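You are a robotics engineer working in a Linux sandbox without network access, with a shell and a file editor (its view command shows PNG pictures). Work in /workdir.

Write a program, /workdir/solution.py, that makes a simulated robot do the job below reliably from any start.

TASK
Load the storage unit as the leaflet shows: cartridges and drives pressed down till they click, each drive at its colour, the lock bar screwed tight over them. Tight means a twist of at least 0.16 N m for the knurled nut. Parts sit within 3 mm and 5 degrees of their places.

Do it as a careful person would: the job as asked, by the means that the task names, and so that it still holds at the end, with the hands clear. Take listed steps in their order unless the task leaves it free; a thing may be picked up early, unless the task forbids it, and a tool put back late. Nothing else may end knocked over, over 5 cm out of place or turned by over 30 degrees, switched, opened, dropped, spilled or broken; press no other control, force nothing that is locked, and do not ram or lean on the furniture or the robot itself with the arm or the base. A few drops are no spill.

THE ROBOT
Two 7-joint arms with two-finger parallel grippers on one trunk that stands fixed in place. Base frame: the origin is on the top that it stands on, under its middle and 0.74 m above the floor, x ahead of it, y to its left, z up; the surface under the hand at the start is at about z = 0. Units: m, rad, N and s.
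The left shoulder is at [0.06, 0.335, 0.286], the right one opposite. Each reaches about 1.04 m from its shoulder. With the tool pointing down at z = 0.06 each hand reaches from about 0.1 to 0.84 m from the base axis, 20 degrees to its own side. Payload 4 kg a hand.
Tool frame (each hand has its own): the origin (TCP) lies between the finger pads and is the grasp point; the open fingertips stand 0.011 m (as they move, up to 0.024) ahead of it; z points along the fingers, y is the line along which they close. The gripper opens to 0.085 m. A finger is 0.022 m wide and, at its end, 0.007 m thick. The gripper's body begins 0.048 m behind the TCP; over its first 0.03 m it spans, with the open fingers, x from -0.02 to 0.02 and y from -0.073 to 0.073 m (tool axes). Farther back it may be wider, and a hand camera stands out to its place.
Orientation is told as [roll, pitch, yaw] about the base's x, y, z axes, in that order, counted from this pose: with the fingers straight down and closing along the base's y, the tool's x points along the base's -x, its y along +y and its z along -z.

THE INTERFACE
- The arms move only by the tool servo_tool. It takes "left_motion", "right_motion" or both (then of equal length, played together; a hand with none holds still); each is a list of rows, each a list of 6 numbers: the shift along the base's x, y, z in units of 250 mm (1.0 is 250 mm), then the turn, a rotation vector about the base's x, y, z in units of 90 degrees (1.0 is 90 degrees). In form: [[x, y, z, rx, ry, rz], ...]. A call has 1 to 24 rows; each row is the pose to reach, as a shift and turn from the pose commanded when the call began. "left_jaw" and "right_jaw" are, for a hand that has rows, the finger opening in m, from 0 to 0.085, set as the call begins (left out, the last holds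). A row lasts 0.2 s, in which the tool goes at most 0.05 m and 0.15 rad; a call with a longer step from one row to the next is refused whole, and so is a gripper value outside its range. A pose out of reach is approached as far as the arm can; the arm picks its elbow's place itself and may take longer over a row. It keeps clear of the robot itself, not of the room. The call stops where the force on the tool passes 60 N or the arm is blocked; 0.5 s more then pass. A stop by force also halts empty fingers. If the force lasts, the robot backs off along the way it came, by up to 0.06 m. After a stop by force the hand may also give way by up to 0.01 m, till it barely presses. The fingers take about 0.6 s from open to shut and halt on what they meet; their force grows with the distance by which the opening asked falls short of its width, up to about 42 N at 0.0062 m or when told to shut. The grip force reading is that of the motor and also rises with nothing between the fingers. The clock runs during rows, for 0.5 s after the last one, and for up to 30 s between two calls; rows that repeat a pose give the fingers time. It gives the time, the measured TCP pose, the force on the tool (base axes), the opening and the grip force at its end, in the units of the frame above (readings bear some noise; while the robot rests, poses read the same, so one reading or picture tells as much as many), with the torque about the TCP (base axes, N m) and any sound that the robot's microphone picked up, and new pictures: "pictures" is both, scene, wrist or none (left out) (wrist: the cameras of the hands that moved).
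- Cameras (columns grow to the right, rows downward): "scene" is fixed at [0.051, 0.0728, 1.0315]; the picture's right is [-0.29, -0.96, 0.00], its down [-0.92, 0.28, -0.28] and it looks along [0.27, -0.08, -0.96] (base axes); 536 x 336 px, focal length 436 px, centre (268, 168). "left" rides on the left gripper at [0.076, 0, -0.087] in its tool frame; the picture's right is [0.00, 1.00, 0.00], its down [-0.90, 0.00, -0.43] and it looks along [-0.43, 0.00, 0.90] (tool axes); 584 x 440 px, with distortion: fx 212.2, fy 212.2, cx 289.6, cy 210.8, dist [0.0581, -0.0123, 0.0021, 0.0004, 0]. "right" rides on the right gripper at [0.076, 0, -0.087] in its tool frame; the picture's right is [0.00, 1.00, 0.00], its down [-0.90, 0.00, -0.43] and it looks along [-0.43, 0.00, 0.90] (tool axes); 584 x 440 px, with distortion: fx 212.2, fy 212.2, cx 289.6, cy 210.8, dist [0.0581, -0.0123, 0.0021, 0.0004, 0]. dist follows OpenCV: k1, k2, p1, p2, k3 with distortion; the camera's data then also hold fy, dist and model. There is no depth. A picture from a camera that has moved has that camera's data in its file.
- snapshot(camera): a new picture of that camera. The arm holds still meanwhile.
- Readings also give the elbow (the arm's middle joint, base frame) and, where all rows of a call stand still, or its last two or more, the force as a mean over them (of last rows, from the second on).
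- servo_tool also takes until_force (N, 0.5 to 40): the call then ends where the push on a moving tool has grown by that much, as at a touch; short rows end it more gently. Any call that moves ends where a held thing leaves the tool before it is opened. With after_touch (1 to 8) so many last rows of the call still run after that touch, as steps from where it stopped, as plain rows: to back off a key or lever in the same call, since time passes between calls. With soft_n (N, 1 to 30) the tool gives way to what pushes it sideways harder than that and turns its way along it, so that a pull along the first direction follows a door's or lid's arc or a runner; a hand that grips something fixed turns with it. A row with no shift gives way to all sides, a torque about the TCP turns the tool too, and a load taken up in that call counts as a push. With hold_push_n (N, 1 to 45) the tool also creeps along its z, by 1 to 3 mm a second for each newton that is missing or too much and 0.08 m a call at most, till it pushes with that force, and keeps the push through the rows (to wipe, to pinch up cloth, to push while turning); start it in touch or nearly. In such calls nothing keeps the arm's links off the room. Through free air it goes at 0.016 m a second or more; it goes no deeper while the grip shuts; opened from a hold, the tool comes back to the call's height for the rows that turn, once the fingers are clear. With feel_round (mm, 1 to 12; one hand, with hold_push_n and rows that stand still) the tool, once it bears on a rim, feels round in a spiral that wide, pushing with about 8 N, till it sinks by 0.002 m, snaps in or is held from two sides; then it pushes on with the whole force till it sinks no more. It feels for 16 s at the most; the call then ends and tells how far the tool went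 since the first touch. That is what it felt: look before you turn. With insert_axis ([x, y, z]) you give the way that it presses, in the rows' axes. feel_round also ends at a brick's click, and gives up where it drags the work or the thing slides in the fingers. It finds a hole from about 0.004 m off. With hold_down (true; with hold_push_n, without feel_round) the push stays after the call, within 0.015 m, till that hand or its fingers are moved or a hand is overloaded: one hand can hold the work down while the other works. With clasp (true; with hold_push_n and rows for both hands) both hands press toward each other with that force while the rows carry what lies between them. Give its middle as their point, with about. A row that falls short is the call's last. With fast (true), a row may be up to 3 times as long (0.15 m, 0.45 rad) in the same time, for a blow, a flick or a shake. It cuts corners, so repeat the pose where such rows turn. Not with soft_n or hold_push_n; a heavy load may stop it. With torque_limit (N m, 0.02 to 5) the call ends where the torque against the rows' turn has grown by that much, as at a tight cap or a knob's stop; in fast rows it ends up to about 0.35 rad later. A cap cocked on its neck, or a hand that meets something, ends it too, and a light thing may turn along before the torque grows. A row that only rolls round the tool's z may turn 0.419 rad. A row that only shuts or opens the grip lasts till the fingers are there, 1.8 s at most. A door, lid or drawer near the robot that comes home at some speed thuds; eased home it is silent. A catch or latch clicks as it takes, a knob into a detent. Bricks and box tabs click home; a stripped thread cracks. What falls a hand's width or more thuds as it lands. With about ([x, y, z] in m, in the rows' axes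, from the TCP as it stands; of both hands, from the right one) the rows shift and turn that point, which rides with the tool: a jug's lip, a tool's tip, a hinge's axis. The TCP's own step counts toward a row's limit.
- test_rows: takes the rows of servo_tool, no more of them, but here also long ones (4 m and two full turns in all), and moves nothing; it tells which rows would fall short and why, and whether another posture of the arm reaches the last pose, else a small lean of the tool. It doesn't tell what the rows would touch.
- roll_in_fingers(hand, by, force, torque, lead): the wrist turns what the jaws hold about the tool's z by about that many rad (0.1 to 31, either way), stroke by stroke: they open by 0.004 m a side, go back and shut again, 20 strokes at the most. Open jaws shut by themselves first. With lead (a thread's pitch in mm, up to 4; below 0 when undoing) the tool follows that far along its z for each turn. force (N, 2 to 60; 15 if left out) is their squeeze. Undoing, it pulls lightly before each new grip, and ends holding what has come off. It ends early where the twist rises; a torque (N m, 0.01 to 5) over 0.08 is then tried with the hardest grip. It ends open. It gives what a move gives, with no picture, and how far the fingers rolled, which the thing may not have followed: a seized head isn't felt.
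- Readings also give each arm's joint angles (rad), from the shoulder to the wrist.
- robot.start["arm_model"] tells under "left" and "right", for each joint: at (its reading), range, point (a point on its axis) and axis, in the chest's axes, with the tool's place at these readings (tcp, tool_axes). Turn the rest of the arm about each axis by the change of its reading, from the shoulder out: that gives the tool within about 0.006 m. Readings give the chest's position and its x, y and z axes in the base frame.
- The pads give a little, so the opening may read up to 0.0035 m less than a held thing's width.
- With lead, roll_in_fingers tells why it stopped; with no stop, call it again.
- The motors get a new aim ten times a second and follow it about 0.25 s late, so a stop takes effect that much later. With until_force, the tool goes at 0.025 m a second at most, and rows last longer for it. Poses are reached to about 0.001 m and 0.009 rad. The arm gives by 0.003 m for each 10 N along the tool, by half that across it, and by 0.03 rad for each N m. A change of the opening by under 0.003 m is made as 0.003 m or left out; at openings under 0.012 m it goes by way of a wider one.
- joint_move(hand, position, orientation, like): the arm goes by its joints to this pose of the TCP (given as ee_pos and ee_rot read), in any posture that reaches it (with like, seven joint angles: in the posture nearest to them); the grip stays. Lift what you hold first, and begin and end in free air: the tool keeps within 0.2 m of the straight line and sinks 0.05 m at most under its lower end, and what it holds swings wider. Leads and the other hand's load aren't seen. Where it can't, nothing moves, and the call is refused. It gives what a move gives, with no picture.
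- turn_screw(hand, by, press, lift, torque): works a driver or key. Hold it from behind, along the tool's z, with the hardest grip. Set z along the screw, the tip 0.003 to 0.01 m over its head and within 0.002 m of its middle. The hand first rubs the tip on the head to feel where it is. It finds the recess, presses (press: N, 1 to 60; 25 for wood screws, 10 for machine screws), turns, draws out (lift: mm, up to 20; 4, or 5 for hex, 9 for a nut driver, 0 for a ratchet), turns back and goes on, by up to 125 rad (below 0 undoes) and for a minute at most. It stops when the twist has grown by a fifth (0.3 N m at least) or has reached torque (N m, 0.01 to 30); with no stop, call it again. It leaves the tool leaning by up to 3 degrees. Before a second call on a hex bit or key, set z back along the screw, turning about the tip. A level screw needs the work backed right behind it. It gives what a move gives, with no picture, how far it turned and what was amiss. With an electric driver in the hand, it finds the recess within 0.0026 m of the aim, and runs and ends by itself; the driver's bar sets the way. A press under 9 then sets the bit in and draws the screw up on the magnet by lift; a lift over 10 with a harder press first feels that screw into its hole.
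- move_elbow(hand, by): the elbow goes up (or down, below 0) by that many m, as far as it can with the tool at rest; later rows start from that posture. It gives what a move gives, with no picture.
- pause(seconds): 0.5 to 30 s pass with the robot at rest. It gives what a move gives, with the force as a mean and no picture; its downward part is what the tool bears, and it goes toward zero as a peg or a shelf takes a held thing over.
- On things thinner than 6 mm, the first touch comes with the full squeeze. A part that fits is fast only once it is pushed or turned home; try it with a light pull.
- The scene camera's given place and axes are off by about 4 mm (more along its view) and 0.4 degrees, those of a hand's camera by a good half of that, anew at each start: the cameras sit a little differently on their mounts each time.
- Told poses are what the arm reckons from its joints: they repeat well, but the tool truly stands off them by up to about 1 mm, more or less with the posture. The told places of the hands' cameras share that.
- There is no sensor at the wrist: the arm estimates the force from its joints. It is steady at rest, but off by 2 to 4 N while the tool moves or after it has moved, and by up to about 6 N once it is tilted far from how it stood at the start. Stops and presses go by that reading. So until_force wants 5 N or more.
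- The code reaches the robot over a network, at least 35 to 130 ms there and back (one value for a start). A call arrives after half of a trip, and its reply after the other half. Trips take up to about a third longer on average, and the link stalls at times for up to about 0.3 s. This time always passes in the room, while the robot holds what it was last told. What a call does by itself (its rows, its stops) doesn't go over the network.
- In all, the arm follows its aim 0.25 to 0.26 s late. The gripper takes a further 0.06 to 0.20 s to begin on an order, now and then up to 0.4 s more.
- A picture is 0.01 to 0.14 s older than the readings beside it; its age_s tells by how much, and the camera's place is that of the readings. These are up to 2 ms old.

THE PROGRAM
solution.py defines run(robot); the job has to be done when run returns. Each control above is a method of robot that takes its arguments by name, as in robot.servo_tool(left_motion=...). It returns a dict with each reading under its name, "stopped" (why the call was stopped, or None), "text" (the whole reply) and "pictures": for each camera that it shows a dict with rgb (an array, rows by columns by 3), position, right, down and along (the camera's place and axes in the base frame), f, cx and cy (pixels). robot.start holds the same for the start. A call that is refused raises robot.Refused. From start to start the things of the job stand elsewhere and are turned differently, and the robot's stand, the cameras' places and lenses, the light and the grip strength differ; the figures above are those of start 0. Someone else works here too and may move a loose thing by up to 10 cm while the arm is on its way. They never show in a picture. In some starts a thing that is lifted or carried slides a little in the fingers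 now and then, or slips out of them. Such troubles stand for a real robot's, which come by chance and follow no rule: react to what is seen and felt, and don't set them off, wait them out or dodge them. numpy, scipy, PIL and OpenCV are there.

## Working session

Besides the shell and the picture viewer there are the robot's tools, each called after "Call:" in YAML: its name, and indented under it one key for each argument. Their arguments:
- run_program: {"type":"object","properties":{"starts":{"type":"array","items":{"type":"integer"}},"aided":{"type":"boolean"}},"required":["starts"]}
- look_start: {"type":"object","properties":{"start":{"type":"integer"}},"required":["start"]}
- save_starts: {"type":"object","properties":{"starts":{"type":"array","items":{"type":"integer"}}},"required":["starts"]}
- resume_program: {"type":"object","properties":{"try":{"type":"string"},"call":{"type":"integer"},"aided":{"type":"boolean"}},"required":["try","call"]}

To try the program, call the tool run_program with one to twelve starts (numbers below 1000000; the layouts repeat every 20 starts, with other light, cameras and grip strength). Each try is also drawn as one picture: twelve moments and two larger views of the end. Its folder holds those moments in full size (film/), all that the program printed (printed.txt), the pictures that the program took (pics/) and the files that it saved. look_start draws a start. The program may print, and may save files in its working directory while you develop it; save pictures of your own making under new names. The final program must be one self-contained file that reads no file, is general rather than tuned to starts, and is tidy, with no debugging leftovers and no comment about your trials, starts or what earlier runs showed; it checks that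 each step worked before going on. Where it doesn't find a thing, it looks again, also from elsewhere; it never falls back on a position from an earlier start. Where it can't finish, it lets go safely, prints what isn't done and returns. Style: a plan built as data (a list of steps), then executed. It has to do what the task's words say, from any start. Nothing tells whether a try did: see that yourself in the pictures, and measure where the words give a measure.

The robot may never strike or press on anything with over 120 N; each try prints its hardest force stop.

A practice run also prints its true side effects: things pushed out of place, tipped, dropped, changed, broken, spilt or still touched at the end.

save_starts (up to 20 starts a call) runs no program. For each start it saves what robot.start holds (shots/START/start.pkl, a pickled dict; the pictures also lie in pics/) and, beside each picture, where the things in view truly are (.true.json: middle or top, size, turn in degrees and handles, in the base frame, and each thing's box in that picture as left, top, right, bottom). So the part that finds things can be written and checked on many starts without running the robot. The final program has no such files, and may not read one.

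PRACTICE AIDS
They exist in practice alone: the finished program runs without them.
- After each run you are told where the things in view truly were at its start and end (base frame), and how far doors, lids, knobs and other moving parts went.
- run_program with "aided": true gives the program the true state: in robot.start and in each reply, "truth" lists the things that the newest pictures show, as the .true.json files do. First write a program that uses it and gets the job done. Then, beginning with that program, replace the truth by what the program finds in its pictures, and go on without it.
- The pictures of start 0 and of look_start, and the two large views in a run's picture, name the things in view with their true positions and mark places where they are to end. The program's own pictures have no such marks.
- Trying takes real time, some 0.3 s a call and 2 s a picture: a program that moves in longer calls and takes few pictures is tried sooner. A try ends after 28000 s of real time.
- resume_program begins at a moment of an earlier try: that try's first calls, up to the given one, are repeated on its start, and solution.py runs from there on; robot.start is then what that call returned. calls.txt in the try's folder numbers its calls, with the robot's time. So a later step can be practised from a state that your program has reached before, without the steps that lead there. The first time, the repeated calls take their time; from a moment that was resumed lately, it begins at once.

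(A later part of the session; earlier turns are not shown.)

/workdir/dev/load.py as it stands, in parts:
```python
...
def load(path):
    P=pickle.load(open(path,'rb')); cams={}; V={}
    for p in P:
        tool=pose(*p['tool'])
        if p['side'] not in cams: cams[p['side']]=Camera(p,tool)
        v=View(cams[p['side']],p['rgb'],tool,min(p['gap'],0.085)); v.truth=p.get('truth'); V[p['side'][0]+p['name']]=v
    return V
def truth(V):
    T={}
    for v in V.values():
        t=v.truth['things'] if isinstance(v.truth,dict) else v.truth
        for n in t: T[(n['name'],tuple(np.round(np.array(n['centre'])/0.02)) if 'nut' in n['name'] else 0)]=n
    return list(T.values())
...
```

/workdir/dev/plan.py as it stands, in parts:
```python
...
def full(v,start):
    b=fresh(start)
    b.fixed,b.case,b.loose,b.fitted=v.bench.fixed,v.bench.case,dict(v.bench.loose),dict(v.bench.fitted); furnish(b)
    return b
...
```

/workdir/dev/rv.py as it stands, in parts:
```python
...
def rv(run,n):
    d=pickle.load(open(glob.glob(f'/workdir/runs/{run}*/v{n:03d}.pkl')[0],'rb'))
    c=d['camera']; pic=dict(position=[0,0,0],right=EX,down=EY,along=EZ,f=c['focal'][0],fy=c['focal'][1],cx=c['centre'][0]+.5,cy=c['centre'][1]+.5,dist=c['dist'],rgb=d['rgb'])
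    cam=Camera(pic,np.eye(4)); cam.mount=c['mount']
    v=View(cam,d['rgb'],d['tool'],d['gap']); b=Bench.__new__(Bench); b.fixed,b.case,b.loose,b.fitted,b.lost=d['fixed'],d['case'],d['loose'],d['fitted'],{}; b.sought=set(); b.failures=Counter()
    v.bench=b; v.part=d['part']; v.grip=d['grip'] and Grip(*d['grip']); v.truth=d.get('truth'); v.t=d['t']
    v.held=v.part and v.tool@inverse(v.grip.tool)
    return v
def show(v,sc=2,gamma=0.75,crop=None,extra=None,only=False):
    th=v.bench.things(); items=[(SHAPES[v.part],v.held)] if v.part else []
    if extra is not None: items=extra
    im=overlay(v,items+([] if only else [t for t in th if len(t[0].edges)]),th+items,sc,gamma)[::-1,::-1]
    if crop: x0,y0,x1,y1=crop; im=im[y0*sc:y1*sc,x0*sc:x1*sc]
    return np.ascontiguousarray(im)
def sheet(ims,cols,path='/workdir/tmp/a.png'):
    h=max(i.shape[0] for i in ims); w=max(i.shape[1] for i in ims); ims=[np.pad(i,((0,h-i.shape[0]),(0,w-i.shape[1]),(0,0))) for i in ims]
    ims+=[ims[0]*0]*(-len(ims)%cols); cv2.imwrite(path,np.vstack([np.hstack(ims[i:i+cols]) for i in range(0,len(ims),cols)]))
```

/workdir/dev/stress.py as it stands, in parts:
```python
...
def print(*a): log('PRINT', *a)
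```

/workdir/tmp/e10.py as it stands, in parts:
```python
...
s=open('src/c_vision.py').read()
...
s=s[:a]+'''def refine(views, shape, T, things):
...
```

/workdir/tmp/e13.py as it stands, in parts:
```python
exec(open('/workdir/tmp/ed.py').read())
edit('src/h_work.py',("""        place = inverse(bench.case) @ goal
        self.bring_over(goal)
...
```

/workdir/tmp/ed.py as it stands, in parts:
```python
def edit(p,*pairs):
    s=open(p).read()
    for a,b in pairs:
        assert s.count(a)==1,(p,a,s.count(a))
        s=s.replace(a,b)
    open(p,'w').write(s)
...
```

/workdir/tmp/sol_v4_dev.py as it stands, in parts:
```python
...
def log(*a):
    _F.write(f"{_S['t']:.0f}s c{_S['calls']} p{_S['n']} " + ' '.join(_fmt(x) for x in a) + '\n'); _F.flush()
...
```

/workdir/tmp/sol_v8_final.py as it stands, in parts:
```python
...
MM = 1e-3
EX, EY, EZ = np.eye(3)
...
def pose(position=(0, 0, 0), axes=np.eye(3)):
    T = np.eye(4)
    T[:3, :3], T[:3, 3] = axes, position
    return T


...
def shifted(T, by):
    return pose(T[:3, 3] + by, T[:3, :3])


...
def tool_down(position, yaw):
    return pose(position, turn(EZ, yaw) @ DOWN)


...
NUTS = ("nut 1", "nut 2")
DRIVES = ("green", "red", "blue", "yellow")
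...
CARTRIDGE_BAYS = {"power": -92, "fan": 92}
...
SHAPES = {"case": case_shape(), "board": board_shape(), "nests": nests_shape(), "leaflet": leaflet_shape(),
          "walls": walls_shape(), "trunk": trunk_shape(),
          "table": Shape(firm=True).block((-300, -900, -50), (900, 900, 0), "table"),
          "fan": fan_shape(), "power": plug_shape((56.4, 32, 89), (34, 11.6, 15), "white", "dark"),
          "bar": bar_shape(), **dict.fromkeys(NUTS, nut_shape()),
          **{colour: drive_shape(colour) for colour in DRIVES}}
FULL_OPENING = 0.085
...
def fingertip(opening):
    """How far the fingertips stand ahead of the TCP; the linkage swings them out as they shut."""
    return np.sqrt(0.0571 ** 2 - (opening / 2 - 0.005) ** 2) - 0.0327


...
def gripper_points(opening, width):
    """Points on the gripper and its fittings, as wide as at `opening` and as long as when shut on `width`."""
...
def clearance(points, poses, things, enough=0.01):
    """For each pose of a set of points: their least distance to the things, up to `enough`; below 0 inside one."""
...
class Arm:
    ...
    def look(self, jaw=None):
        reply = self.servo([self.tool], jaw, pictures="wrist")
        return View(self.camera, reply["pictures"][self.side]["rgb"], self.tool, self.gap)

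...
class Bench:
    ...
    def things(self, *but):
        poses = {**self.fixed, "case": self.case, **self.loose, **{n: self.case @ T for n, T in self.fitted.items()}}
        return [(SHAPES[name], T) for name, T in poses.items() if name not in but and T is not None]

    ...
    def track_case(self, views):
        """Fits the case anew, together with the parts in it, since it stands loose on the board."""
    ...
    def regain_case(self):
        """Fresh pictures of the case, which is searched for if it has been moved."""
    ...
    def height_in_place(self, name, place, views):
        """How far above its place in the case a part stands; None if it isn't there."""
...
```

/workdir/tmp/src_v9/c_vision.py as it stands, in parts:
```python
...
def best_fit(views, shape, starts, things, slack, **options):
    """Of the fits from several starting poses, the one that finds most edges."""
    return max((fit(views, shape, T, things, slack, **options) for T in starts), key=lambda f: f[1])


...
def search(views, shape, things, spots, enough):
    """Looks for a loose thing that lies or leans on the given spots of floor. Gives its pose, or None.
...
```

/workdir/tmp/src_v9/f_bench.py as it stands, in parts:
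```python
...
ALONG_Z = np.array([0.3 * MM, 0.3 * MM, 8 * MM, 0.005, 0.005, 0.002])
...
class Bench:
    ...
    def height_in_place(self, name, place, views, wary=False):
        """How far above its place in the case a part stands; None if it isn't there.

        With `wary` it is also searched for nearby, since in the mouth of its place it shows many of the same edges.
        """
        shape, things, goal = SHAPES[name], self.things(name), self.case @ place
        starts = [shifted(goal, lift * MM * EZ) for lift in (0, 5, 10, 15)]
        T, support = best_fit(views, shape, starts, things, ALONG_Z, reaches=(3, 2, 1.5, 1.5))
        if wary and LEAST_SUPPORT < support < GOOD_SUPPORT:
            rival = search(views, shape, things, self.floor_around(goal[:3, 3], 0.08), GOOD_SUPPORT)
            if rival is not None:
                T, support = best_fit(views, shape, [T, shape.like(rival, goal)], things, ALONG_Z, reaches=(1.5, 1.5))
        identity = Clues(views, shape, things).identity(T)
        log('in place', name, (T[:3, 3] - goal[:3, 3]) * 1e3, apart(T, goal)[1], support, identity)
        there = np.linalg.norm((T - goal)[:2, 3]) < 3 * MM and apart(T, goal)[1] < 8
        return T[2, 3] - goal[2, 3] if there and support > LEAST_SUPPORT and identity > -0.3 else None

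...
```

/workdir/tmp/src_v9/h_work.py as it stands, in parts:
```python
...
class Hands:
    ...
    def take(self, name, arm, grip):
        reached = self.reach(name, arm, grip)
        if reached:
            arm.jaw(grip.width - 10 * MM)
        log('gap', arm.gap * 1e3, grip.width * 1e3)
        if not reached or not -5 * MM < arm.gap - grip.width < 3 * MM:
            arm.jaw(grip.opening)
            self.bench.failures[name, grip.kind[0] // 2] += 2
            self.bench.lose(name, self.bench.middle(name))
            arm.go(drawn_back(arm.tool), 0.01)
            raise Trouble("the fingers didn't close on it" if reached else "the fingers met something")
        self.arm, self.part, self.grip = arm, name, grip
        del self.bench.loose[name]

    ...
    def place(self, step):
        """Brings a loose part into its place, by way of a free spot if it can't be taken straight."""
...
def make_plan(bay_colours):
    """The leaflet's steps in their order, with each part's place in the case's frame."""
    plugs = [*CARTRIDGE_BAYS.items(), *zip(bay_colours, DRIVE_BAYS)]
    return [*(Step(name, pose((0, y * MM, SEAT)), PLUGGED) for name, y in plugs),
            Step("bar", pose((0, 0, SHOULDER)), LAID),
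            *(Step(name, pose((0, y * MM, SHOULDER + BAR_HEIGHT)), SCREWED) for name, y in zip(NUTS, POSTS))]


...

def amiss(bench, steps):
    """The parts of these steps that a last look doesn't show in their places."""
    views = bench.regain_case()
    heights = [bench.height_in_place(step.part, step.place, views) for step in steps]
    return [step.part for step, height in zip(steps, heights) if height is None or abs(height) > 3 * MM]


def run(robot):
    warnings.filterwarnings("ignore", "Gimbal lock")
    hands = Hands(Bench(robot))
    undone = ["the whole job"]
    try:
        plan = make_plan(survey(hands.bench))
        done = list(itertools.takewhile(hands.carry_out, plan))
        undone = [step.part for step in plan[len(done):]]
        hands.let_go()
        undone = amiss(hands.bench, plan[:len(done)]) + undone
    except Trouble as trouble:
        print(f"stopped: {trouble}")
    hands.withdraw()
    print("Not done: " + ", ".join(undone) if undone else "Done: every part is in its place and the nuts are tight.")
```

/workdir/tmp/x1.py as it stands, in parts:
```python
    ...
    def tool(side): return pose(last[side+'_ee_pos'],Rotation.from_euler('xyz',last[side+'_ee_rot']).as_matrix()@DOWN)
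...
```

Call:
run_program:
  starts: [408,409,410,411,412,413,414,415]
  aided: true

```text
start 408: the program ran to its end; ended at 1762 s after 986 calls; force stops 0; side effects: store red was dropped, not set down; store power was dropped, not set down; store fan was dropped, not set down; picture: runs/038_start408/film.png
truly, at the start (base frame, m): lock bar middle [0.23, -0.35, 0.02], turned -90.0 degrees; green drive caddy middle [0.305, 0.086, 0.064], turned -90.0 degrees; red drive caddy middle [0.305, 0.19, 0.064], turned -90.0 degrees; blue drive caddy middle [0.305, 0.034, 0.064], turned -90.0 degrees; yellow drive caddy middle [0.305, 0.138, 0.064], turned -90.0 degrees; fan cartridge middle [0.399, -0.245, 0.02], turned 49.0 degrees; power cartridge middle [0.394, -0.451, 0.022], turned -141.0 degrees; knurled nut middle [0.189, 0.203, 0.013], turned -95.0 degrees; knurled nut middle [0.172, -0.047, 0.013], turned 106.0 degrees; storage unit leaflet middle [0.58, -0.13, 0.133], turned -90.0 degrees; storage case middle [0.305, -0.13, 0.078], turned -90.0 degrees; beige job board middle [0.305, -0.13, 0.008], turned -90.0 degrees
truly, at the end (base frame, m): lock bar middle [0.304, -0.13, 0.138], turned -90.0 degrees; green drive caddy middle [0.305, -0.094, 0.074], turned -90.0 degrees; red drive caddy middle [0.305, -0.118, 0.074], turned -90.0 degrees; blue drive caddy middle [0.305, -0.142, 0.074], turned -90.0 degrees; yellow drive caddy middle [0.304, -0.166, 0.074], turned -90.0 degrees; fan cartridge middle [0.305, -0.038, 0.068], turned 90.0 degrees; power cartridge middle [0.304, -0.222, 0.068], turned 90.0 degrees; knurled nut middle [0.304, -0.19, 0.154], turned -27.0 degrees; knurled nut middle [0.305, -0.07, 0.154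], turned -173.0 degrees; storage case middle [0.305, -0.13, 0.078], turned -90.0 degrees; beige job board middle [0.305, -0.13, 0.008], turned -90.0 degrees; storage unit leaflet middle [0.58, -0.13, 0.133], turned -90.0 degrees
power*:ok fan*^:ok green*:ok red*:ok blue:ok yellow:ok bar:ok nut 1*:ok nut 2*:ok

start 409: the program ran to its end; ended at 1989 s after 1123 calls; force stops 0; side effects: none; picture: runs/038_start409/film.png
truly, at the start (base frame, m): lock bar middle [0.28, -0.25, 0.02], turned -90.0 degrees; green drive caddy middle [0.355, 0.186, 0.064], turned -90.0 degrees; red drive caddy middle [0.355, 0.29, 0.064], turned -90.0 degrees; blue drive caddy middle [0.355, 0.134, 0.064], turned -90.0 degrees; yellow drive caddy middle [0.355, 0.238, 0.064], turned -90.0 degrees; fan cartridge middle [0.39, -0.21, 0.058], turned -90.0 degrees; power cartridge middle [0.39, -0.3, 0.058], turned -90.0 degrees; knurled nut middle [0.212, 0.207, 0.013], turned -174.0 degrees; knurled nut middle [0.244, -0.074, 0.013], turned 36.0 degrees; storage case middle [0.355, -0.03, 0.078], turned -90.0 degrees; storage unit leaflet middle [0.63, -0.03, 0.133], turned -90.0 degrees; beige job board middle [0.355, -0.03, 0.008], turned -90.0 degrees
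truly, at the end (base frame, m): lock bar middle [0.355, -0.029, 0.138], turned -90.0 degrees; green drive caddy middle [0.355, 0.006, 0.074], turned -90.0 degrees; red drive caddy middle [0.355, -0.018, 0.074], turned -90.0 degrees; blue drive caddy middle [0.355, -0.042, 0.074], turned -90.0 degrees; yellow drive caddy middle [0.355, -0.066, 0.074], turned -90.0 degrees; fan cartridge middle [0.355, 0.062, 0.068], turned -90.0 degrees; power cartridge middle [0.355, -0.122, 0.068], turned -90.0 degrees; knurled nut middle [0.355, -0.09, 0.154], turned 39.0 degrees; knurled nut middle [0.355, 0.03, 0.154], turned 67.0 degrees; storage case middle [0.355, -0.03, 0.078], turned -90.0 degrees; beige job board middle [0.355, -0.03, 0.008], turned -90.0 degrees; storage unit leaflet middle [0.63, -0.03, 0.133], turned -90.0 degrees
power*:ok fan*:ok green*:ok red*:ok blue:ok yellow:ok bar*:ok nut 1*:ok nut 2*:ok

start 410: the program ran to its end; ended at 1463 s after 880 calls; force stops 0; side effects: none; picture: runs/038_start410/film.png
truly, at the start (base frame, m): lock bar middle [0.28, -0.25, 0.02], turned -90.0 degrees; green drive caddy middle [0.355, 0.186, 0.064], turned -90.0 degrees; red drive caddy middle [0.355, 0.29, 0.064], turned -90.0 degrees; blue drive caddy middle [0.355, 0.134, 0.064], turned -90.0 degrees; yellow drive caddy middle [0.355, 0.238, 0.064], turned -90.0 degrees; fan cartridge middle [0.461, -0.177, 0.019], turned 94.0 degrees; power cartridge middle [0.39, -0.3, 0.058], turned -90.0 degrees; knurled nut middle [0.231, 0.0, 0.013], turned 133.0 degrees; knurled nut middle [0.212, -0.062, 0.013], turned 63.0 degrees; storage case middle [0.355, -0.03, 0.078], turned -90.0 degrees; storage unit leaflet middle [0.631, -0.058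, 0.133], turned -90.0 degrees; beige job board middle [0.355, -0.03, 0.008], turned -90.0 degrees
truly, at the end (base frame, m): lock bar middle [0.355, -0.03, 0.138], turned -90.0 degrees; green drive caddy middle [0.355, 0.006, 0.074], turned -90.0 degrees; red drive caddy middle [0.355, -0.018, 0.074], turned -90.0 degrees; blue drive caddy middle [0.355, -0.042, 0.074], turned -90.0 degrees; yellow drive caddy middle [0.355, -0.066, 0.074], turned -90.0 degrees; fan cartridge middle [0.355, 0.062, 0.068], turned 90.0 degrees; power cartridge middle [0.355, -0.122, 0.068], turned -90.0 degrees; knurled nut middle [0.355, 0.03, 0.154], turned 175.0 degrees; knurled nut middle [0.355, -0.09, 0.154], turned 69.0 degrees; storage case middle [0.355, -0.03, 0.078], turned -90.0 degrees; beige job board middle [0.355, -0.03, 0.008], turned -90.0 degrees; storage unit leaflet middle [0.631, -0.058, 0.133], turned -90.0 degrees
power*:ok fan:ok green:ok red^:ok blue*:ok yellow*^:ok bar*:ok nut 1*:ok nut 2*:ok

start 411: the program ran to its end; ended at 1849 s after 1024 calls; force stops 0; side effects: store red was dropped, not set down; store fan was dropped, not set down; store bar was dropped, not set down; picture: runs/038_start411/film.png
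truly, at the start (base frame, m): lock bar middle [0.23, -0.3, 0.02], turned -90.0 degrees; green drive caddy middle [0.305, 0.136, 0.064], turned -90.0 degrees; red drive caddy middle [0.305, 0.24, 0.064], turned -90.0 degrees; blue drive caddy middle [0.305, 0.084, 0.064], turned -90.0 degrees; yellow drive caddy middle [0.305, 0.188, 0.064], turned -90.0 degrees; fan cartridge middle [0.414, -0.164, 0.019], turned 12.0 degrees; power cartridge middle [0.34, -0.35, 0.058], turned -90.0 degrees; knurled nut middle [0.133, -0.089, 0.007], turned -177.0 degrees; knurled nut middle [0.2, -0.001, 0.013], turned -38.0 degrees; storage unit leaflet middle [0.58, -0.08, 0.133], turned -90.0 degrees; storage case middle [0.305, -0.08, 0.078], turned -90.0 degrees; beige job board middle [0.305, -0.08, 0.008], turned -90.0 degrees
truly, at the end (base frame, m): lock bar middle [0.305, -0.08, 0.138], turned 90.0 degrees; green drive caddy middle [0.305, -0.044, 0.074], turned -90.0 degrees; red drive caddy middle [0.305, -0.068, 0.074], turned -90.0 degrees; blue drive caddy middle [0.305, -0.092, 0.074], turned -90.0 degrees; yellow drive caddy middle [0.305, -0.116, 0.074], turned -90.0 degrees; fan cartridge middle [0.305, 0.012, 0.068], turned -90.0 degrees; power cartridge middle [0.305, -0.172, 0.068], turned -90.0 degrees; knurled nut middle [0.305, -0.02, 0.154], turned -142.0 degrees; knurled nut middle [0.305, -0.14, 0.154], turned -156.0 degrees; storage case middle [0.305, -0.08, 0.078], turned -90.0 degrees; beige job board middle [0.305, -0.08, 0.008], turned -90.0 degrees; storage unit leaflet middle [0.58, -0.08, 0.133], turned -90.0 degrees
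power*:ok fan*^:ok green:ok red*:ok blue*:ok yellow*:ok bar*:ok nut 1*:ok nut 2*:ok

start 412: the program ran to its end; ended at 2114 s after 1099 calls; force stops 0; side effects: none; picture: runs/038_start412/film.png
truly, at the start (base frame, m): lock bar middle [0.23, -0.2, 0.02], turned -90.0 degrees; green drive caddy middle [0.305, 0.236, 0.064], turned -90.0 degrees; red drive caddy middle [0.305, 0.34, 0.064], turned -90.0 degrees; blue drive caddy middle [0.305, 0.184, 0.064], turned -90.0 degrees; yellow drive caddy middle [0.305, 0.288, 0.064], turned -90.0 degrees; fan cartridge middle [0.418, -0.15, 0.019], turned 92.0 degrees; power cartridge middle [0.331, -0.309, 0.022], turned 15.0 degrees; knurled nut middle [0.151, 0.096, 0.013], turned 138.0 degrees; knurled nut middle [0.14, 0.272, 0.011], turned -123.0 degrees; storage case middle [0.305, 0.02, 0.078], turned -90.0 degrees; storage unit leaflet middle [0.58, 0.02, 0.133], turned -90.0 degrees; beige job board middle [0.305, 0.02, 0.008], turned -90.0 degrees
truly, at the end (base frame, m): lock bar middle [0.307, 0.02, 0.138], turned -89.0 degrees; green drive caddy middle [0.307, 0.056, 0.074], turned -89.0 degrees; red drive caddy middle [0.307, 0.032, 0.074], turned -89.0 degrees; blue drive caddy middle [0.308, 0.008, 0.074], turned -89.0 degrees; yellow drive caddy middle [0.308, -0.016, 0.074], turned -89.0 degrees; fan cartridge middle [0.305, 0.111, 0.093], turned -89.0 degrees; power cartridge middle [0.309, -0.073, 0.068], turned -89.0 degrees; knurled nut middle [0.306, 0.08, 0.154], turned 138.0 degrees; knurled nut middle [0.309, -0.04, 0.154], turned -123.0 degrees; storage case middle [0.307, 0.02, 0.078], turned -89.0 degrees; beige job board middle [0.305, 0.02,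 0.008], turned -90.0 degrees; storage unit leaflet middle [0.58, 0.02, 0.133], turned -90.0 degrees
power*:ok fan*^:ok green*:ok red*:ok blue*:ok yellow*:ok bar*:ok nut 1*:ok nut 2*:ok

start 413: the program ran to its end; ended at 1197 s after 735 calls; force stops 0; side effects: none; picture: runs/038_start413/film.png
truly, at the start (base frame, m): lock bar middle [0.28, -0.25, 0.02], turned -90.0 degrees; green drive caddy middle [0.355, 0.186, 0.064], turned -90.0 degrees; red drive caddy middle [0.355, 0.29, 0.064], turned -90.0 degrees; blue drive caddy middle [0.355, 0.134, 0.064], turned -90.0 degrees; yellow drive caddy middle [0.355, 0.238, 0.064], turned -90.0 degrees; fan cartridge middle [0.455, -0.1, 0.019], turned 69.0 degrees; power cartridge middle [0.39, -0.3, 0.058], turned -90.0 degrees; knurled nut middle [0.261, 0.133, 0.013], turned -142.0 degrees; knurled nut middle [0.121, 0.111, 0.007], turned -14.0 degrees; storage case middle [0.355, -0.03, 0.078], turned -90.0 degrees; storage unit leaflet middle [0.63, -0.03, 0.133], turned -90.0 degrees; beige job board middle [0.355, -0.03, 0.008], turned -90.0 degrees
truly, at the end (base frame, m): lock bar middle [0.356, -0.029, 0.138], turned -90.0 degrees; green drive caddy middle [0.355, 0.006, 0.074], turned -89.0 degrees; red drive caddy middle [0.355, -0.018, 0.074], turned -90.0 degrees; blue drive caddy middle [0.355, -0.042, 0.074], turned -90.0 degrees; yellow drive caddy middle [0.355, -0.066, 0.074], turned -90.0 degrees; fan cartridge middle [0.355, 0.062, 0.068], turned -90.0 degrees; power cartridge middle [0.355, -0.122, 0.068], turned -90.0 degrees; knurled nut middle [0.355, 0.03, 0.154], turned -160.0 degrees; knurled nut middle [0.355, -0.09, 0.154], turned -23.0 degrees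; storage case middle [0.355, -0.03, 0.078], turned -90.0 degrees; beige job board middle [0.355, -0.03, 0.008], turned -90.0 degrees; storage unit leaflet middle [0.63, -0.03, 0.133], turned -90.0 degrees
power*^:ok fan:ok green*:ok red*:ok blue*:ok yellow:ok bar:ok nut 1*:ok nut 2:ok

start 414: the program ran to its end; ended at 1073 s after 623 calls; force stops 0; side effects: none; picture: runs/038_start414/film.png
truly, at the start (base frame, m): lock bar middle [0.28, -0.3, 0.02], turned -90.0 degrees; green drive caddy middle [0.355, 0.136, 0.064], turned -90.0 degrees; red drive caddy middle [0.355, 0.24, 0.064], turned -90.0 degrees; blue drive caddy middle [0.355, 0.084, 0.064], turned -90.0 degrees; yellow drive caddy middle [0.355, 0.188, 0.064], turned -90.0 degrees; fan cartridge middle [0.357, -0.225, 0.058], turned 88.0 degrees; power cartridge middle [0.455, -0.328, 0.022], turned -134.0 degrees; knurled nut middle [0.122, -0.089, 0.007], turned 110.0 degrees; knurled nut middle [0.18, 0.055, 0.007], turned -45.0 degrees; storage case middle [0.355, -0.08, 0.078], turned -90.0 degrees; storage unit leaflet middle [0.63, -0.08, 0.133], turned -90.0 degrees; beige job board middle [0.355, -0.08, 0.008], turned -90.0 degrees
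truly, at the end (base frame, m): lock bar middle [0.355, -0.079, 0.138], turned -89.0 degrees; green drive caddy middle [0.355, -0.044, 0.074], turned -90.0 degrees; red drive caddy middle [0.355, -0.068, 0.074], turned -90.0 degrees; blue drive caddy middle [0.355, -0.092, 0.074], turned -90.0 degrees; yellow drive caddy middle [0.355, -0.116, 0.074], turned 90.0 degrees; fan cartridge middle [0.355, 0.012, 0.068], turned 90.0 degrees; power cartridge middle [0.355, -0.172, 0.068], turned 90.0 degrees; knurled nut middle [0.355, -0.02, 0.154], turned 95.0 degrees; knurled nut middle [0.355, -0.14, 0.154], turned -66.0 degrees; storage case middle [0.355, -0.08, 0.078], turned -90.0 degrees; beige job board middle [0.355, -0.08, 0.008], turned -90.0 degrees; storage unit leaflet middle [0.63, -0.08, 0.133], turned -90.0 degrees
power:ok fan:ok green:ok red:ok blue*:ok yellow*:ok bar:ok nut 1*:ok nut 2*:ok

start 415: the program ran to its end; ended at 1177 s after 647 calls; force stops 0; side effects: none; picture: runs/038_start415/film.png
truly, at the start (base frame, m): lock bar middle [0.28, -0.35, 0.02], turned -90.0 degrees; green drive caddy middle [0.355, 0.086, 0.064], turned -90.0 degrees; red drive caddy middle [0.355, 0.19, 0.064], turned -90.0 degrees; blue drive caddy middle [0.355, 0.034, 0.064], turned -90.0 degrees; yellow drive caddy middle [0.355, 0.138, 0.064], turned -90.0 degrees; fan cartridge middle [0.446, -0.334, 0.058], turned 142.0 degrees; power cartridge middle [0.399, -0.458, 0.022], turned 6.0 degrees; knurled nut middle [0.19, -0.048, 0.011], turned 91.0 degrees; knurled nut middle [0.238, -0.273, 0.013], turned 163.0 degrees; storage unit leaflet middle [0.63, -0.13, 0.133], turned -90.0 degrees; storage case middle [0.355, -0.13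, 0.078], turned -90.0 degrees; beige job board middle [0.355, -0.13, 0.008], turned -90.0 degrees
truly, at the end (base frame, m): lock bar middle [0.355, -0.129, 0.138], turned -90.0 degrees; green drive caddy middle [0.355, -0.094, 0.074], turned -90.0 degrees; red drive caddy middle [0.355, -0.118, 0.074], turned -90.0 degrees; blue drive caddy middle [0.355, -0.142, 0.074], turned -90.0 degrees; yellow drive caddy middle [0.355, -0.166, 0.074], turned -90.0 degrees; fan cartridge middle [0.355, -0.038, 0.068], turned 90.0 degrees; power cartridge middle [0.355, -0.222, 0.068], turned -90.0 degrees; knurled nut middle [0.355, -0.19, 0.154], turned 22.0 degrees; knurled nut middle [0.355, -0.07, 0.154], turned 67.0 degrees; storage case middle [0.355, -0.13, 0.078], turned -90.0 degrees; beige job board middle [0.355, -0.13, 0.008], turned -90.0 degrees; storage unit leaflet middle [0.63, -0.13, 0.133], turned -90.0 degrees
power*:ok fan:ok green*:ok red:ok blue:ok yellow:ok bar:ok nut 1*:ok nut 2:ok
```

```bash
cd /workdir; cp tmp/sol_v8_final.py solution.py; grep -v guess runs/038_start412/log.txt | grep -n -E "fan|RESULT|pressed|STOP|PRINT|DROP|ABORT|HEARD" | cut -c1-210 | head -90
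```

```text
10:114s c51 p12 search fan [[0.418 -0.151 0.019] 90.0]
13:114s c51 p12 refresh fan 3 [0.001 0.004 0.000] 90.0 0.885 0.826 True
38:255s c96 p20 HEARD thud
39:257s c98 p20 DROP power 5 23 [0.362 -0.364 0.248]
40:257s c98 p20 PRINT power: it slipped out of the fingers
58:384s c158 p31 pressed 30 -0.185 [thudsnap ]
59:385s c159 p31 RESULT power*:ok [[[0.305 -0.072 0.068] 0]]
60:397s c161 p31 move fan right set down [[0.425 -0.361 0.006] 0.000] [1 -60] 2.0 0.076 [0.000 20.0 59.1] lift 0.115
61:402s c164 p33 refresh fan 2 [-0.248 0.747 0.000] 90.0 0.848 0.878 True
64:415s c172 p34 hold fan [1.3 0.101 -1.2] [-0.010 2.4 0.038] 0.884
66:432s c179 p34 move fan right fit  [0 0] 2.2 0.076 [0.000 0.000 91.1] lift 0.277
67:435s c182 p36 refresh fan 2 [1.5 0.971 0.001] 0.000 0.904 0.905 True
70:450s c190 p37 hold fan [-0.070 0.036 1.9] [0.013 0.558 -0.010] 0.844
73:456s c195 p38 hold fan [0.195 0.096 -0.034] [-0.040 0.125 -0.020] 0.864
76:460s c200 p39 hold fan [-0.161 0.125 0.211] [-0.054 -0.012 -0.022] 0.877
79:464s c204 p40 hold fan [0.090 0.094 -0.142] [-0.040 0.004 -0.025] 0.897
82:468s c208 p41 hold fan [0.141 0.087 0.227] [-0.073 0.178 -0.011] 0.877
83:468s c208 p41 ABORT fan
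84:468s c208 p41 PRINT fan: forced abort
85:475s c212 p42 hold fan [-0.320 -0.063 -0.755] [0.023 -0.677 -0.015] 0.938
88:509s c230 p45 STOCK fan not [[[0.364 -0.360 0.058] 0]]
89:526s c233 p45 move fan right fit  [0 0] 2.2 0.076 [0.000 0.000 91.1] lift 0.277
90:529s c236 p47 refresh fan 2 [-0.245 -0.294 -4.0] 0.000 0.879 0.898 True
93:546s c246 p48 hold fan [0.404 0.077 1.3] [-0.005 0.798 -0.015] 0.802
96:551s c251 p49 hold fan [0.264 0.105 -0.186] [-0.027 0.167 -0.026] 0.827
99:561s c261 p49 DROP fan [0.126 -0.205 4.0] [-0.846 -3.6 -1.8]
100:561s c261 p49 PRINT fan: it slipped out of the fingers
102:589s c274 p52 in place fan [0.284 1.0 25.1] 0.279 0.932 0.851
103:589s c274 p52 STOCK fan fitted [[[0.305 0.112 0.093] 1]]
105:615s c283 p53 pressed 30 -0.074 [ snap]
106:616s c284 p53 RESULT fan*^:ok [[[0.305 0.112 0.068] 0]]
121:655s c312 p57 DROP green [-3.4 1.1 4.0] [-0.698 -0.699 0.915]
122:655s c312 p57 PRINT green: it slipped out of the fingers
143:786s c371 p68 pressed 30 0.005 [ snap]
144:787s c372 p68 RESULT green*:ok [[[0.305 0.056 0.074] 0]]
151:811s c385 p70 HEARD thud
152:813s c387 p70 DROP red 6 25 [0.305 0.339 0.277]
153:813s c387 p70 PRINT red: it slipped out of the fingers
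178:934s c442 p80 pressed 30 0.158 [ thudsnap]
179:934s c443 p80 RESULT red*:ok [[[0.305 0.032 0.074] 0]]
191:999s c470 p85 DROP blue 18 18 [0.305 0.007 0.276]
192:999s c470 p85 PRINT blue: it slipped out of the fingers
197:1037s c491 p89 pressed 30 0.427 [ snap]
198:1038s c492 p89 RESULT blue*:ok [[[0.305 0.008 0.074] 0]]
210:1080s c521 p93 DROP yellow [1.9 -0.643 4.0] [-2.1 1.2 -0.939]
211:1080s c521 p93 PRINT yellow: it slipped out of the fingers
230:1226s c582 p104 pressed 30 -0.537 [snap ]
231:1227s c583 p104 RESULT yellow*:ok [[[0.305 -0.016 0.074] 0]]
242:1273s c614 p108 DROP bar [0.630 0.181 0.000] [0.000 -0.000 0.000]
243:1273s c614 p108 PRINT bar: it slipped out of the fingers
248:1312s c635 p112 pressed 13 -0.154 [ ]
249:1313s c636 p112 RESULT bar*:ok [[[0.305 0.020 0.138] 0]]
260:1347s c662 p116 DROP nut 1 [0.029 0.118 0.000] [-0.000 -0.000 0.000]
261:1347s c662 p116 PRINT nut 1: it slipped out of the fingers
265:1372s c674 p119 RESULT nut 1*:ok [[[0.305 0.080 0.154] 0] [[0.140 0.272 0.011] 36]]
274:1441s c694 p127 PRINT nut 2: the pictures of it don't agree
293:1559s c757 p137 DROP nut 2 [-1.5 -1.0 0.000] [0.000 0.000 -0.000]
294:1559s c757 p137 PRINT nut 2: it slipped out of the fingers
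309:1690s c799 p147 HEARD pop
310:1692s c801 p147 STOP stopped in row 5 (left hand): the held thing left the tool; the commanded pose is now the measured one [0.368 0.165 0.165] [0.307 0.342 0.626] [2.2 1.7 -1.2]
311:1692s c801 p147 PRINT nut 2: it slipped out of the fingers
356:2110s c960 p179 STOP stopped in row 3 (left hand): it sank and bears again, or is held from two sides; the commanded pose is now the measured one [0.308 -0.041 0.172] [0.212 0.197 0.655] [0.100 3.0 -0.300]
358:2114s c963 p179 RESULT nut 2*:ok [[[0.306 0.080 0.154] 0] [[0.309 -0.040 0.154] 0]]
```

```bash
cd /workdir && cat > tmp/q412.py <<'E'
import pickle,glob
last=None
for f in sorted(glob.glob('/workdir/runs/038_start412/v*.pkl')):
    d=pickle.load(open(f,'rb')); t=d['truth']; t=t['things'] if isinstance(t,dict) else t
    g=[(x['centre'],x['tilt']) for x in t or [] if 'fan' in x['name']]; c=[(x['centre'],x['yaw']) for x in t or [] if 'case' in x['name']]
    if g and g!=last: print(f[-8:-4],d['t'],d['part'],g,c); last=g
E
python3 tmp/q412.py
```

```text
v001 8.8 None [([0.418, -0.15, 0.019], 90)] [([0.305, 0.02, 0.078], -90.0)]
v034 415.0 fan [([0.424, -0.359, 0.107], 0)] [([0.305, 0.02, 0.078], -90.0)]
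v035 432.9 None [([0.426, -0.358, 0.058], 0)] []
v037 450.5 fan [([0.306, 0.111, 0.237], 0)] [([0.305, 0.02, 0.078], -90.0)]
v038 455.5 fan [([0.305, 0.114, 0.147], 1)] [([0.305, 0.02, 0.078], -90.0)]
v039 460.2 fan [([0.306, 0.111, 0.147], 1)] [([0.305, 0.02, 0.078], -90.0)]
v040 463.6 fan [([0.305, 0.113, 0.147], 1)] [([0.305, 0.02, 0.078], -90.0)]
v041 468.2 fan [([0.305, 0.103, 0.182], 1)] [([0.305, 0.02, 0.078], -90.0)]
v042 475.3 fan [([0.364, -0.359, 0.233], 1)] [([0.305, 0.02, 0.078], -90.0)]
v043 492.9 None [([0.364, -0.36, 0.058], 0)] [([0.305, 0.02, 0.078], -90.0)]
v048 546.0 fan [([0.304, 0.113, 0.237], 1)] [([0.305, 0.02, 0.078], -90.0)]
v049 551.0 fan [([0.305, 0.113, 0.147], 1)] [([0.305, 0.02, 0.078], -90.0)]
v050 574.3 None [([0.305, 0.112, 0.093], 1)] [([0.305, 0.02, 0.078], -90.0)]
v054 623.8 None [([0.305, 0.112, 0.068], 0)] [([0.305, 0.02, 0.078], -90.0)]
v148 1699.2 None [([0.305, 0.111, 0.093], 1)] [([0.307, 0.02, 0.078], -89.0)]
```

```bash
cd /workdir && grep -v guess runs/038_start412/log.txt | sed -n '292,325p' | cut -c1-220; cat > tmp/q412b.py <<'E'
exec(open('/workdir/dev/rv.py').read())
ims=[]
for n in (144,146,147,148):
    v=rv('038_start412',n); ims.append(show(v,sc=1,only=True))
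    t=v.truth['things'] if isinstance(v.truth,dict) else v.truth
    print(n,v.t,[(x['name'][:6],x['centre'],x['tilt']) for x in t if 'nut' in x['name'] or 'fan' in x['name']], v.tool[:3,3])
sheet(ims,2)
E
python3 tmp/q412b.py; grep -l "HEARD pop" runs/*/log.txt
```

```text
1549s c747 p137 aim 0.596 0.268
1559s c757 p137 DROP nut 2 [-1.5 -1.0 0.000] [0.000 0.000 -0.000]
1559s c757 p137 PRINT nut 2: it slipped out of the fingers
1584s c769 p140 case [0.143 -0.153 -0.194] -0.217 0.056 0.834
1584s c769 p140 in place nut 2 [-0.009 -0.271 -0.978] 0.024 0.250 -0.415
1584s c769 p140 STOCK nut 2 not [[[0.305 0.080 0.154] 0] [[0.282 -0.040 0.093] 180]]
1617s c782 p143 search nut 2 [[0.283 -0.041 0.093] 180.0]
1617s c782 p143 refresh nut 2 2 [0.143 0.041 -0.000] 180.0 0.684 0.419 True
1617s c782 p143 search nut 2 [[0.338 0.110 0.095] 74.6]
1658s c785 p143 move nut 2 left set down [[0.425 0.397 0.009] 25.0] [10 75] 1.6 0.038 [5.0 18.5 19.9] lift 0.182
1662s c788 p145 case [0.039 0.060 -0.162] -0.379 0.183 0.817
1662s c788 p145 refresh nut 2 2 [0.943 0.986 3.5] 98.7 0.750 0.656 False
1678s c790 p145 move nut 2 left set down [[0.426 0.396 0.009] 25.0] [11 -60] 1.4 0.038 [4.9 18.1 20.7] lift 0.180
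1681s c793 p147 case [0.274 0.171 0.075] -0.304 0.067 0.837
1681s c793 p147 refresh nut 2 2 [-0.206 -1.4 2.9] 92.0 0.677 0.651 False
1688s c797 p147 reach False [0.142 -0.361 -0.144]
1689s c798 p147 gap 25.9 23.6
1690s c799 p147 HEARD pop
1692s c801 p147 STOP stopped in row 5 (left hand): the held thing left the tool; the commanded pose is now the measured one [0.368 0.165 0.165] [0.307 0.342 0.626] [2.2 1.7 -1.2]
1692s c801 p147 PRINT nut 2: it slipped out of the fingers
1715s c813 p150 case [1.8 -0.860 0.079] -0.225 1.1 0.779
1715s c813 p150 in place nut 2 [0.048 -0.118 -1.8] 0.017 0.279 -0.394
1715s c813 p150 STOCK nut 2 not [[[0.306 0.080 0.154] 0] [[0.282 -0.045 0.093] 180]]
1746s c825 p153 search nut 2 None
1790s c837 p156 search nut 2 None
1828s c849 p159 search nut 2 [[0.281 -0.046 0.093] 180.0]
1828s c849 p159 refresh nut 2 3 [0.017 0.043 -0.000] 180.0 0.958 0.886 True
1860s c851 p159 move nut 2 left shove [[0.262 -0.051 0.100] 180.0] None 0 0.085 [-24.8 3.6 24.6] lift 0.075
1864s c854 p161 case [0.215 -0.172 -0.322] -0.547 1.2 0.822
1864s c854 p161 refresh nut 2 2 [0.560 0.595 0.022] 180.0 0.628 0.667 True
1872s c859 p161 reach False [0.389 0.303 0.271]
1874s c860 p161 shoved [-21.7 -5.8 0.000] [-21.1 -5.6 0.170]
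1910s c875 p164 search nut 2 None
1954s c888 p167 search nut 2 [[0.262 -0.051 0.093] 180.0]
144 1659.3 [('fan ca', [0.305, 0.112, 0.068], 0), ('knurle', [0.305, 0.08, 0.154], 0), ('knurle', [0.282, -0.04, 0.093], 180)] [0.345 0.111 0.3  ]
146 1679.0 [('fan ca', [0.305, 0.112, 0.068], 0), ('knurle', [0.305, 0.08, 0.154], 0), ('knurle', [0.282, -0.04, 0.093], 180)] [0.355 0.111 0.3  ]
147 1681.3 [('fan ca', [0.305, 0.112, 0.068], 0), ('knurle', [0.305, 0.08, 0.154], 0), ('knurle', [0.282, -0.04, 0.093], 180)] [0.355 0.11  0.164]
148 1699.2 [('fan ca', [0.305, 0.111, 0.093], 1), ('knurle', [0.306, 0.08, 0.154], 0), ('knurle', [0.282, -0.045, 0.093], 180)] [0.276 0.02  0.22 ]
runs/038_start412/log.txt
```

View /workdir/tmp/a.png

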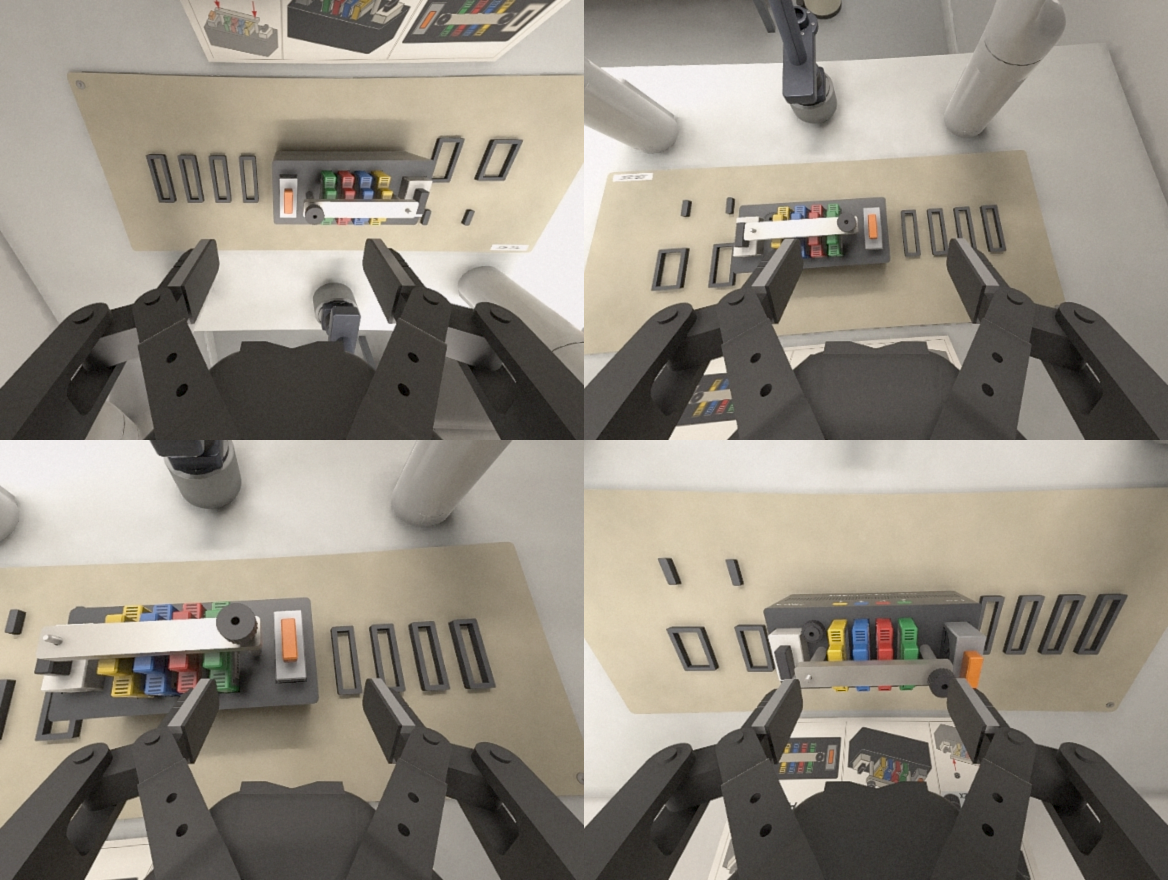

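```bash
cd /workdir; python3 - <<'E'
import glob,re,collections
rows=[]
for f in glob.glob('/workdir/runs/*/log.txt'):
    L=open(f).read().split('\n'); part=None
    for i,l in enumerate(L):
        m=re.search(r' move (nut|\w+)',l)
        if m: part=m.group(1)
        m=re.search(r' gap ([\d.]+) ([\d.]+)',l)
        if m and 'reach False' in L[i-1]: rows.append((round(float(m.group(1))-float(m.group(2)),1),part,f.split('/')[-2],L[i+1][:90]))
print(len(rows)); print(sorted(collections.Counter(round(r[0]*2)/2 for r in rows).items()))
for r in sorted(rows):
    if 0.9<r[0]<3.2: print(r)
E
grep -h "in place" runs/0{20,26,34,38}_*/log.txt | grep -E "power|fan" | awk '{print $7,$8,$9,$10,$11,$12}' | head -5; grep -n "CARTRIDGE_BAYS =" src/*.py
```

```text
1549
[(-10.5, 1), (-10.0, 1), (-9.5, 1), (-4.0, 1), (-3.5, 1), (-3.0, 2), (-2.5, 2), (-1.5, 39), (-1.0, 67), (-0.5, 228), (0.0, 865), (0.5, 309), (1.0, 28), (1.5, 3), (2.5, 1)]
[-0.075 0.020 0.180] 0.264 0.870 0.726
[-0.067 -0.023 0.011] 0.126 0.907 0.901
[-0.009 -0.164 17.9] 0.074 0.309 -0.162
[0.040 0.151 2.3] 0.044 0.275 -0.133
[0.043 -0.006 -14.5] 0.044 0.326 -0.988
src/b_shapes.py:170:CARTRIDGE_BAYS = {"power": -92, "fan": 92}Traceback (most recent call last):
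  File "<stdin>", line 11, in <module>
TypeError: '<' not supported between instances of 'NoneType' and 'str'
```

```bash
cd /workdir && cat > tmp/e14.py <<'E'
exec(open('/workdir/tmp/ed.py').read())
edit('src/h_work.py',("not -5 * MM < arm.gap - grip.width < 3 * MM","not -5 * MM < arm.gap - grip.width < 2 * MM"),
('''def amiss(bench, steps):
    """The parts of these steps that a last look doesn't show in their places."""
    views = bench.regain_case()
    heights = [bench.height_in_place(step.part, step.place, views) for step in steps]
    return [step.part for step, height in zip(steps, heights) if height is None or abs(height) > 3 * MM]
''','''def look_over(hands, steps):
    """The parts of these steps that aren't home at a last look. A cartridge that has come up is pressed in again."""
    bench, amiss = hands.bench, []
    views = bench.regain_case()
    heights = [bench.height_in_place(step.part, step.place, views) for step in steps]
    for step, height in zip(steps, heights):
        home = height is not None and abs(height) <= 3 * MM
        if height is not None and height > 3 * MM and step.part in CARTRIDGE_BAYS:
            bench.fitted[step.part] = shifted(step.place, height * EZ)
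            home = hands.carry_out(step)
        if not home:
            amiss.append(step.part)
    return amiss
'''),("undone = amiss(hands.bench, plan[:len(done)]) + undone","undone = look_over(hands, plan[:len(done)]) + undone"))
E
python3 tmp/e14.py && cat > tmp/q412c.py <<'E'
exec(open('/workdir/dev/plan.py').read())
views=[rv('038_start412',n) for n in (148,149,150)]
b=full(views[-1],412); b.regain_case=lambda: (b.track_case(views),views)[1]
plan=[s for s in make_plan(DRIVES) if s.part not in NUTS]
plan=[s._replace(place=b.fitted[s.part]) for s in plan]
class H:
    bench=b
    def carry_out(self,step):
        print('mend',step.part,(b.fitted[step.part]-step.place)[2,3]*1e3)
        b.fitted['nut 2']=pose((0,-.06,.143))
        for sign in (1,-1):
            above=tool_down((SHAPES[step.part].high[2]+fingertip(0))*EZ,sign*90); top=step.place[:3,3]+SHAPES[step.part].high[2]*EZ
            print(' room pressing',clearance(gripper_points(0,0),b.case@step.place@above,b.things(step.part)),'standing over',clearance(gripper_points(FULL_OPENING,0),shifted(b.case@tool_down(top,sign*90),.06*EZ),b.things()))
        return True
print(look_over(H(),plan))
E
python3 tmp/q412c.py && ./build.sh && python3 tmp/unused.py && grep -n -E "log\(|pickle|open\(" solution.py; cp solution.py tmp/sol_v9_final.py; rm -rf tmp/src_v9; cp -r src tmp/src_v9; md5sum solution.py
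```

```text
['fan']
unused def run 2077
2091 lines; >120: 0  >130: 0
497:    r, g, b = np.moveaxis(np.log((rgb + 8) / (board + 8)), -1, 0)
571:        stands_out = ramp(np.abs(np.log(light / cv2.medianBlur(light.clip(0, 255).astype(np.uint8), 61))), 0.12, 0.3)
ab009ac1551ebfad7ccce9833d6bdf40  solution.py
```

```bash
cd /workdir && cat >> tmp/q412c.py <<'E'
def log(*a): print(*a)
st=[s for s in plan if s.part=='fan'][0]
b.height_in_place('fan',st.place,views)
shape,things,goal=SHAPES['fan'],b.things('fan'),b.case@st.place
for lift in (0,5,10,15,20,25,30):
    T,s=best_fit(views,shape,[shifted(goal,lift*MM*EZ)],things,ALONG_Z,reaches=(3,2,1.5,1.5)); print(lift,(T-goal)[:3,3]*1e3,s)
E
python3 tmp/q412c.py; grep -n "def best_fit" -A14 src/c_vision.py
```

```text
['fan']
in place fan [ 0.017 -0.003  8.78 ] 0.02918074574604978 0.4868421052631579 0.26408362
0 [ 0.048 -0.018 -1.691] 0.38686131386861317
5 [ 0.035 -0.027  8.005] 0.48
10 [ 0.017 -0.003  8.78 ] 0.4868421052631579
15 [ 0.078  0.037 16.524] 0.436950146627566
20 [-0.028  0.029 24.367] 0.883008356545961
25 [-0.054  0.004 24.429] 0.8777777777777778
30 [-0.04  -0.081 28.886] 0.5598958333333334
230:def best_fit(views, shape, starts, things, slack, **options):
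231-    """Of the fits from several starting poses, the one that finds most edges."""
232-    return max((fit(views, shape, T, things, slack, **options) for T in starts), key=lambda f: f[1])
233-
234-
235-CHANCE = np.random.default_rng(0)
236-EDGE_WEIGHT = 3.5
237-
238-
239-class Clues:
240-    """Scores poses of a thing by how well its colours and edges match what is new in some pictures."""
241-
242-    def __init__(self, views, shape, things):
243-        self.shape, self.views = shape, views
244-        self.skin = shape.skin.astype(np.float32)
```

```bash
cd /workdir && sed -i 's/for lift in (0, 5, 10, 15)\]/for lift in range(0, 30, 5)]/' src/f_bench.py && python3 tmp/q412c.py | head -5 && cat tmp/inplace.py && ./build.sh && python3 tmp/unused.py && cp solution.py tmp/sol_v9_final.py && rm -rf tmp/src_v9 && cp -r src tmp/src_v9; md5sum solution.py
```

```text
mend fan 24.367254357257742
 room pressing [0.002] standing over [0.01]
 room pressing [0.002] standing over [0.01]
[]
in place fan [-0.028  0.029 24.367] 0.4293961472294801 0.883008356545961 0.84211504
exec(open('/workdir/dev/rv.py').read())
PL={s.part:s for s in make_plan(DRIVES)}
def test(run,last,name):
    vs=[rv(run,n) for n in (last-2,last-1,last)]; b=vs[-1].bench
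    b.lose(name,b.case[:3,3]); b.track_case(vs)
    a=b.height_in_place(name,PL[name].place,vs); t0=time.time(); w=b.height_in_place(name,PL[name].place,vs,True)
    f=lambda h: None if h is None else round(h*1e3,1)
    return f'{name}:{f(a)}>{f(w)}({time.time()-t0:.0f}s)'
print(test('026_start208',58,'green'),test('026_start202',132,'nut 1'),test('019_start163',71,'red'),flush=True)
for d in sorted(glob.glob('/workdir/runs/020_*'))[int(sys.argv[1])::3]:
    last=len(glob.glob(d+'/v*.pkl'))
    print(d[-8:],*[test(d.split('/')[-1],last,n) for n in PL],flush=True)
unused def run 2077
2091 lines; >120: 0  >130: 0
8cb84658395ba678f1254876e25b2cee  solution.py
```

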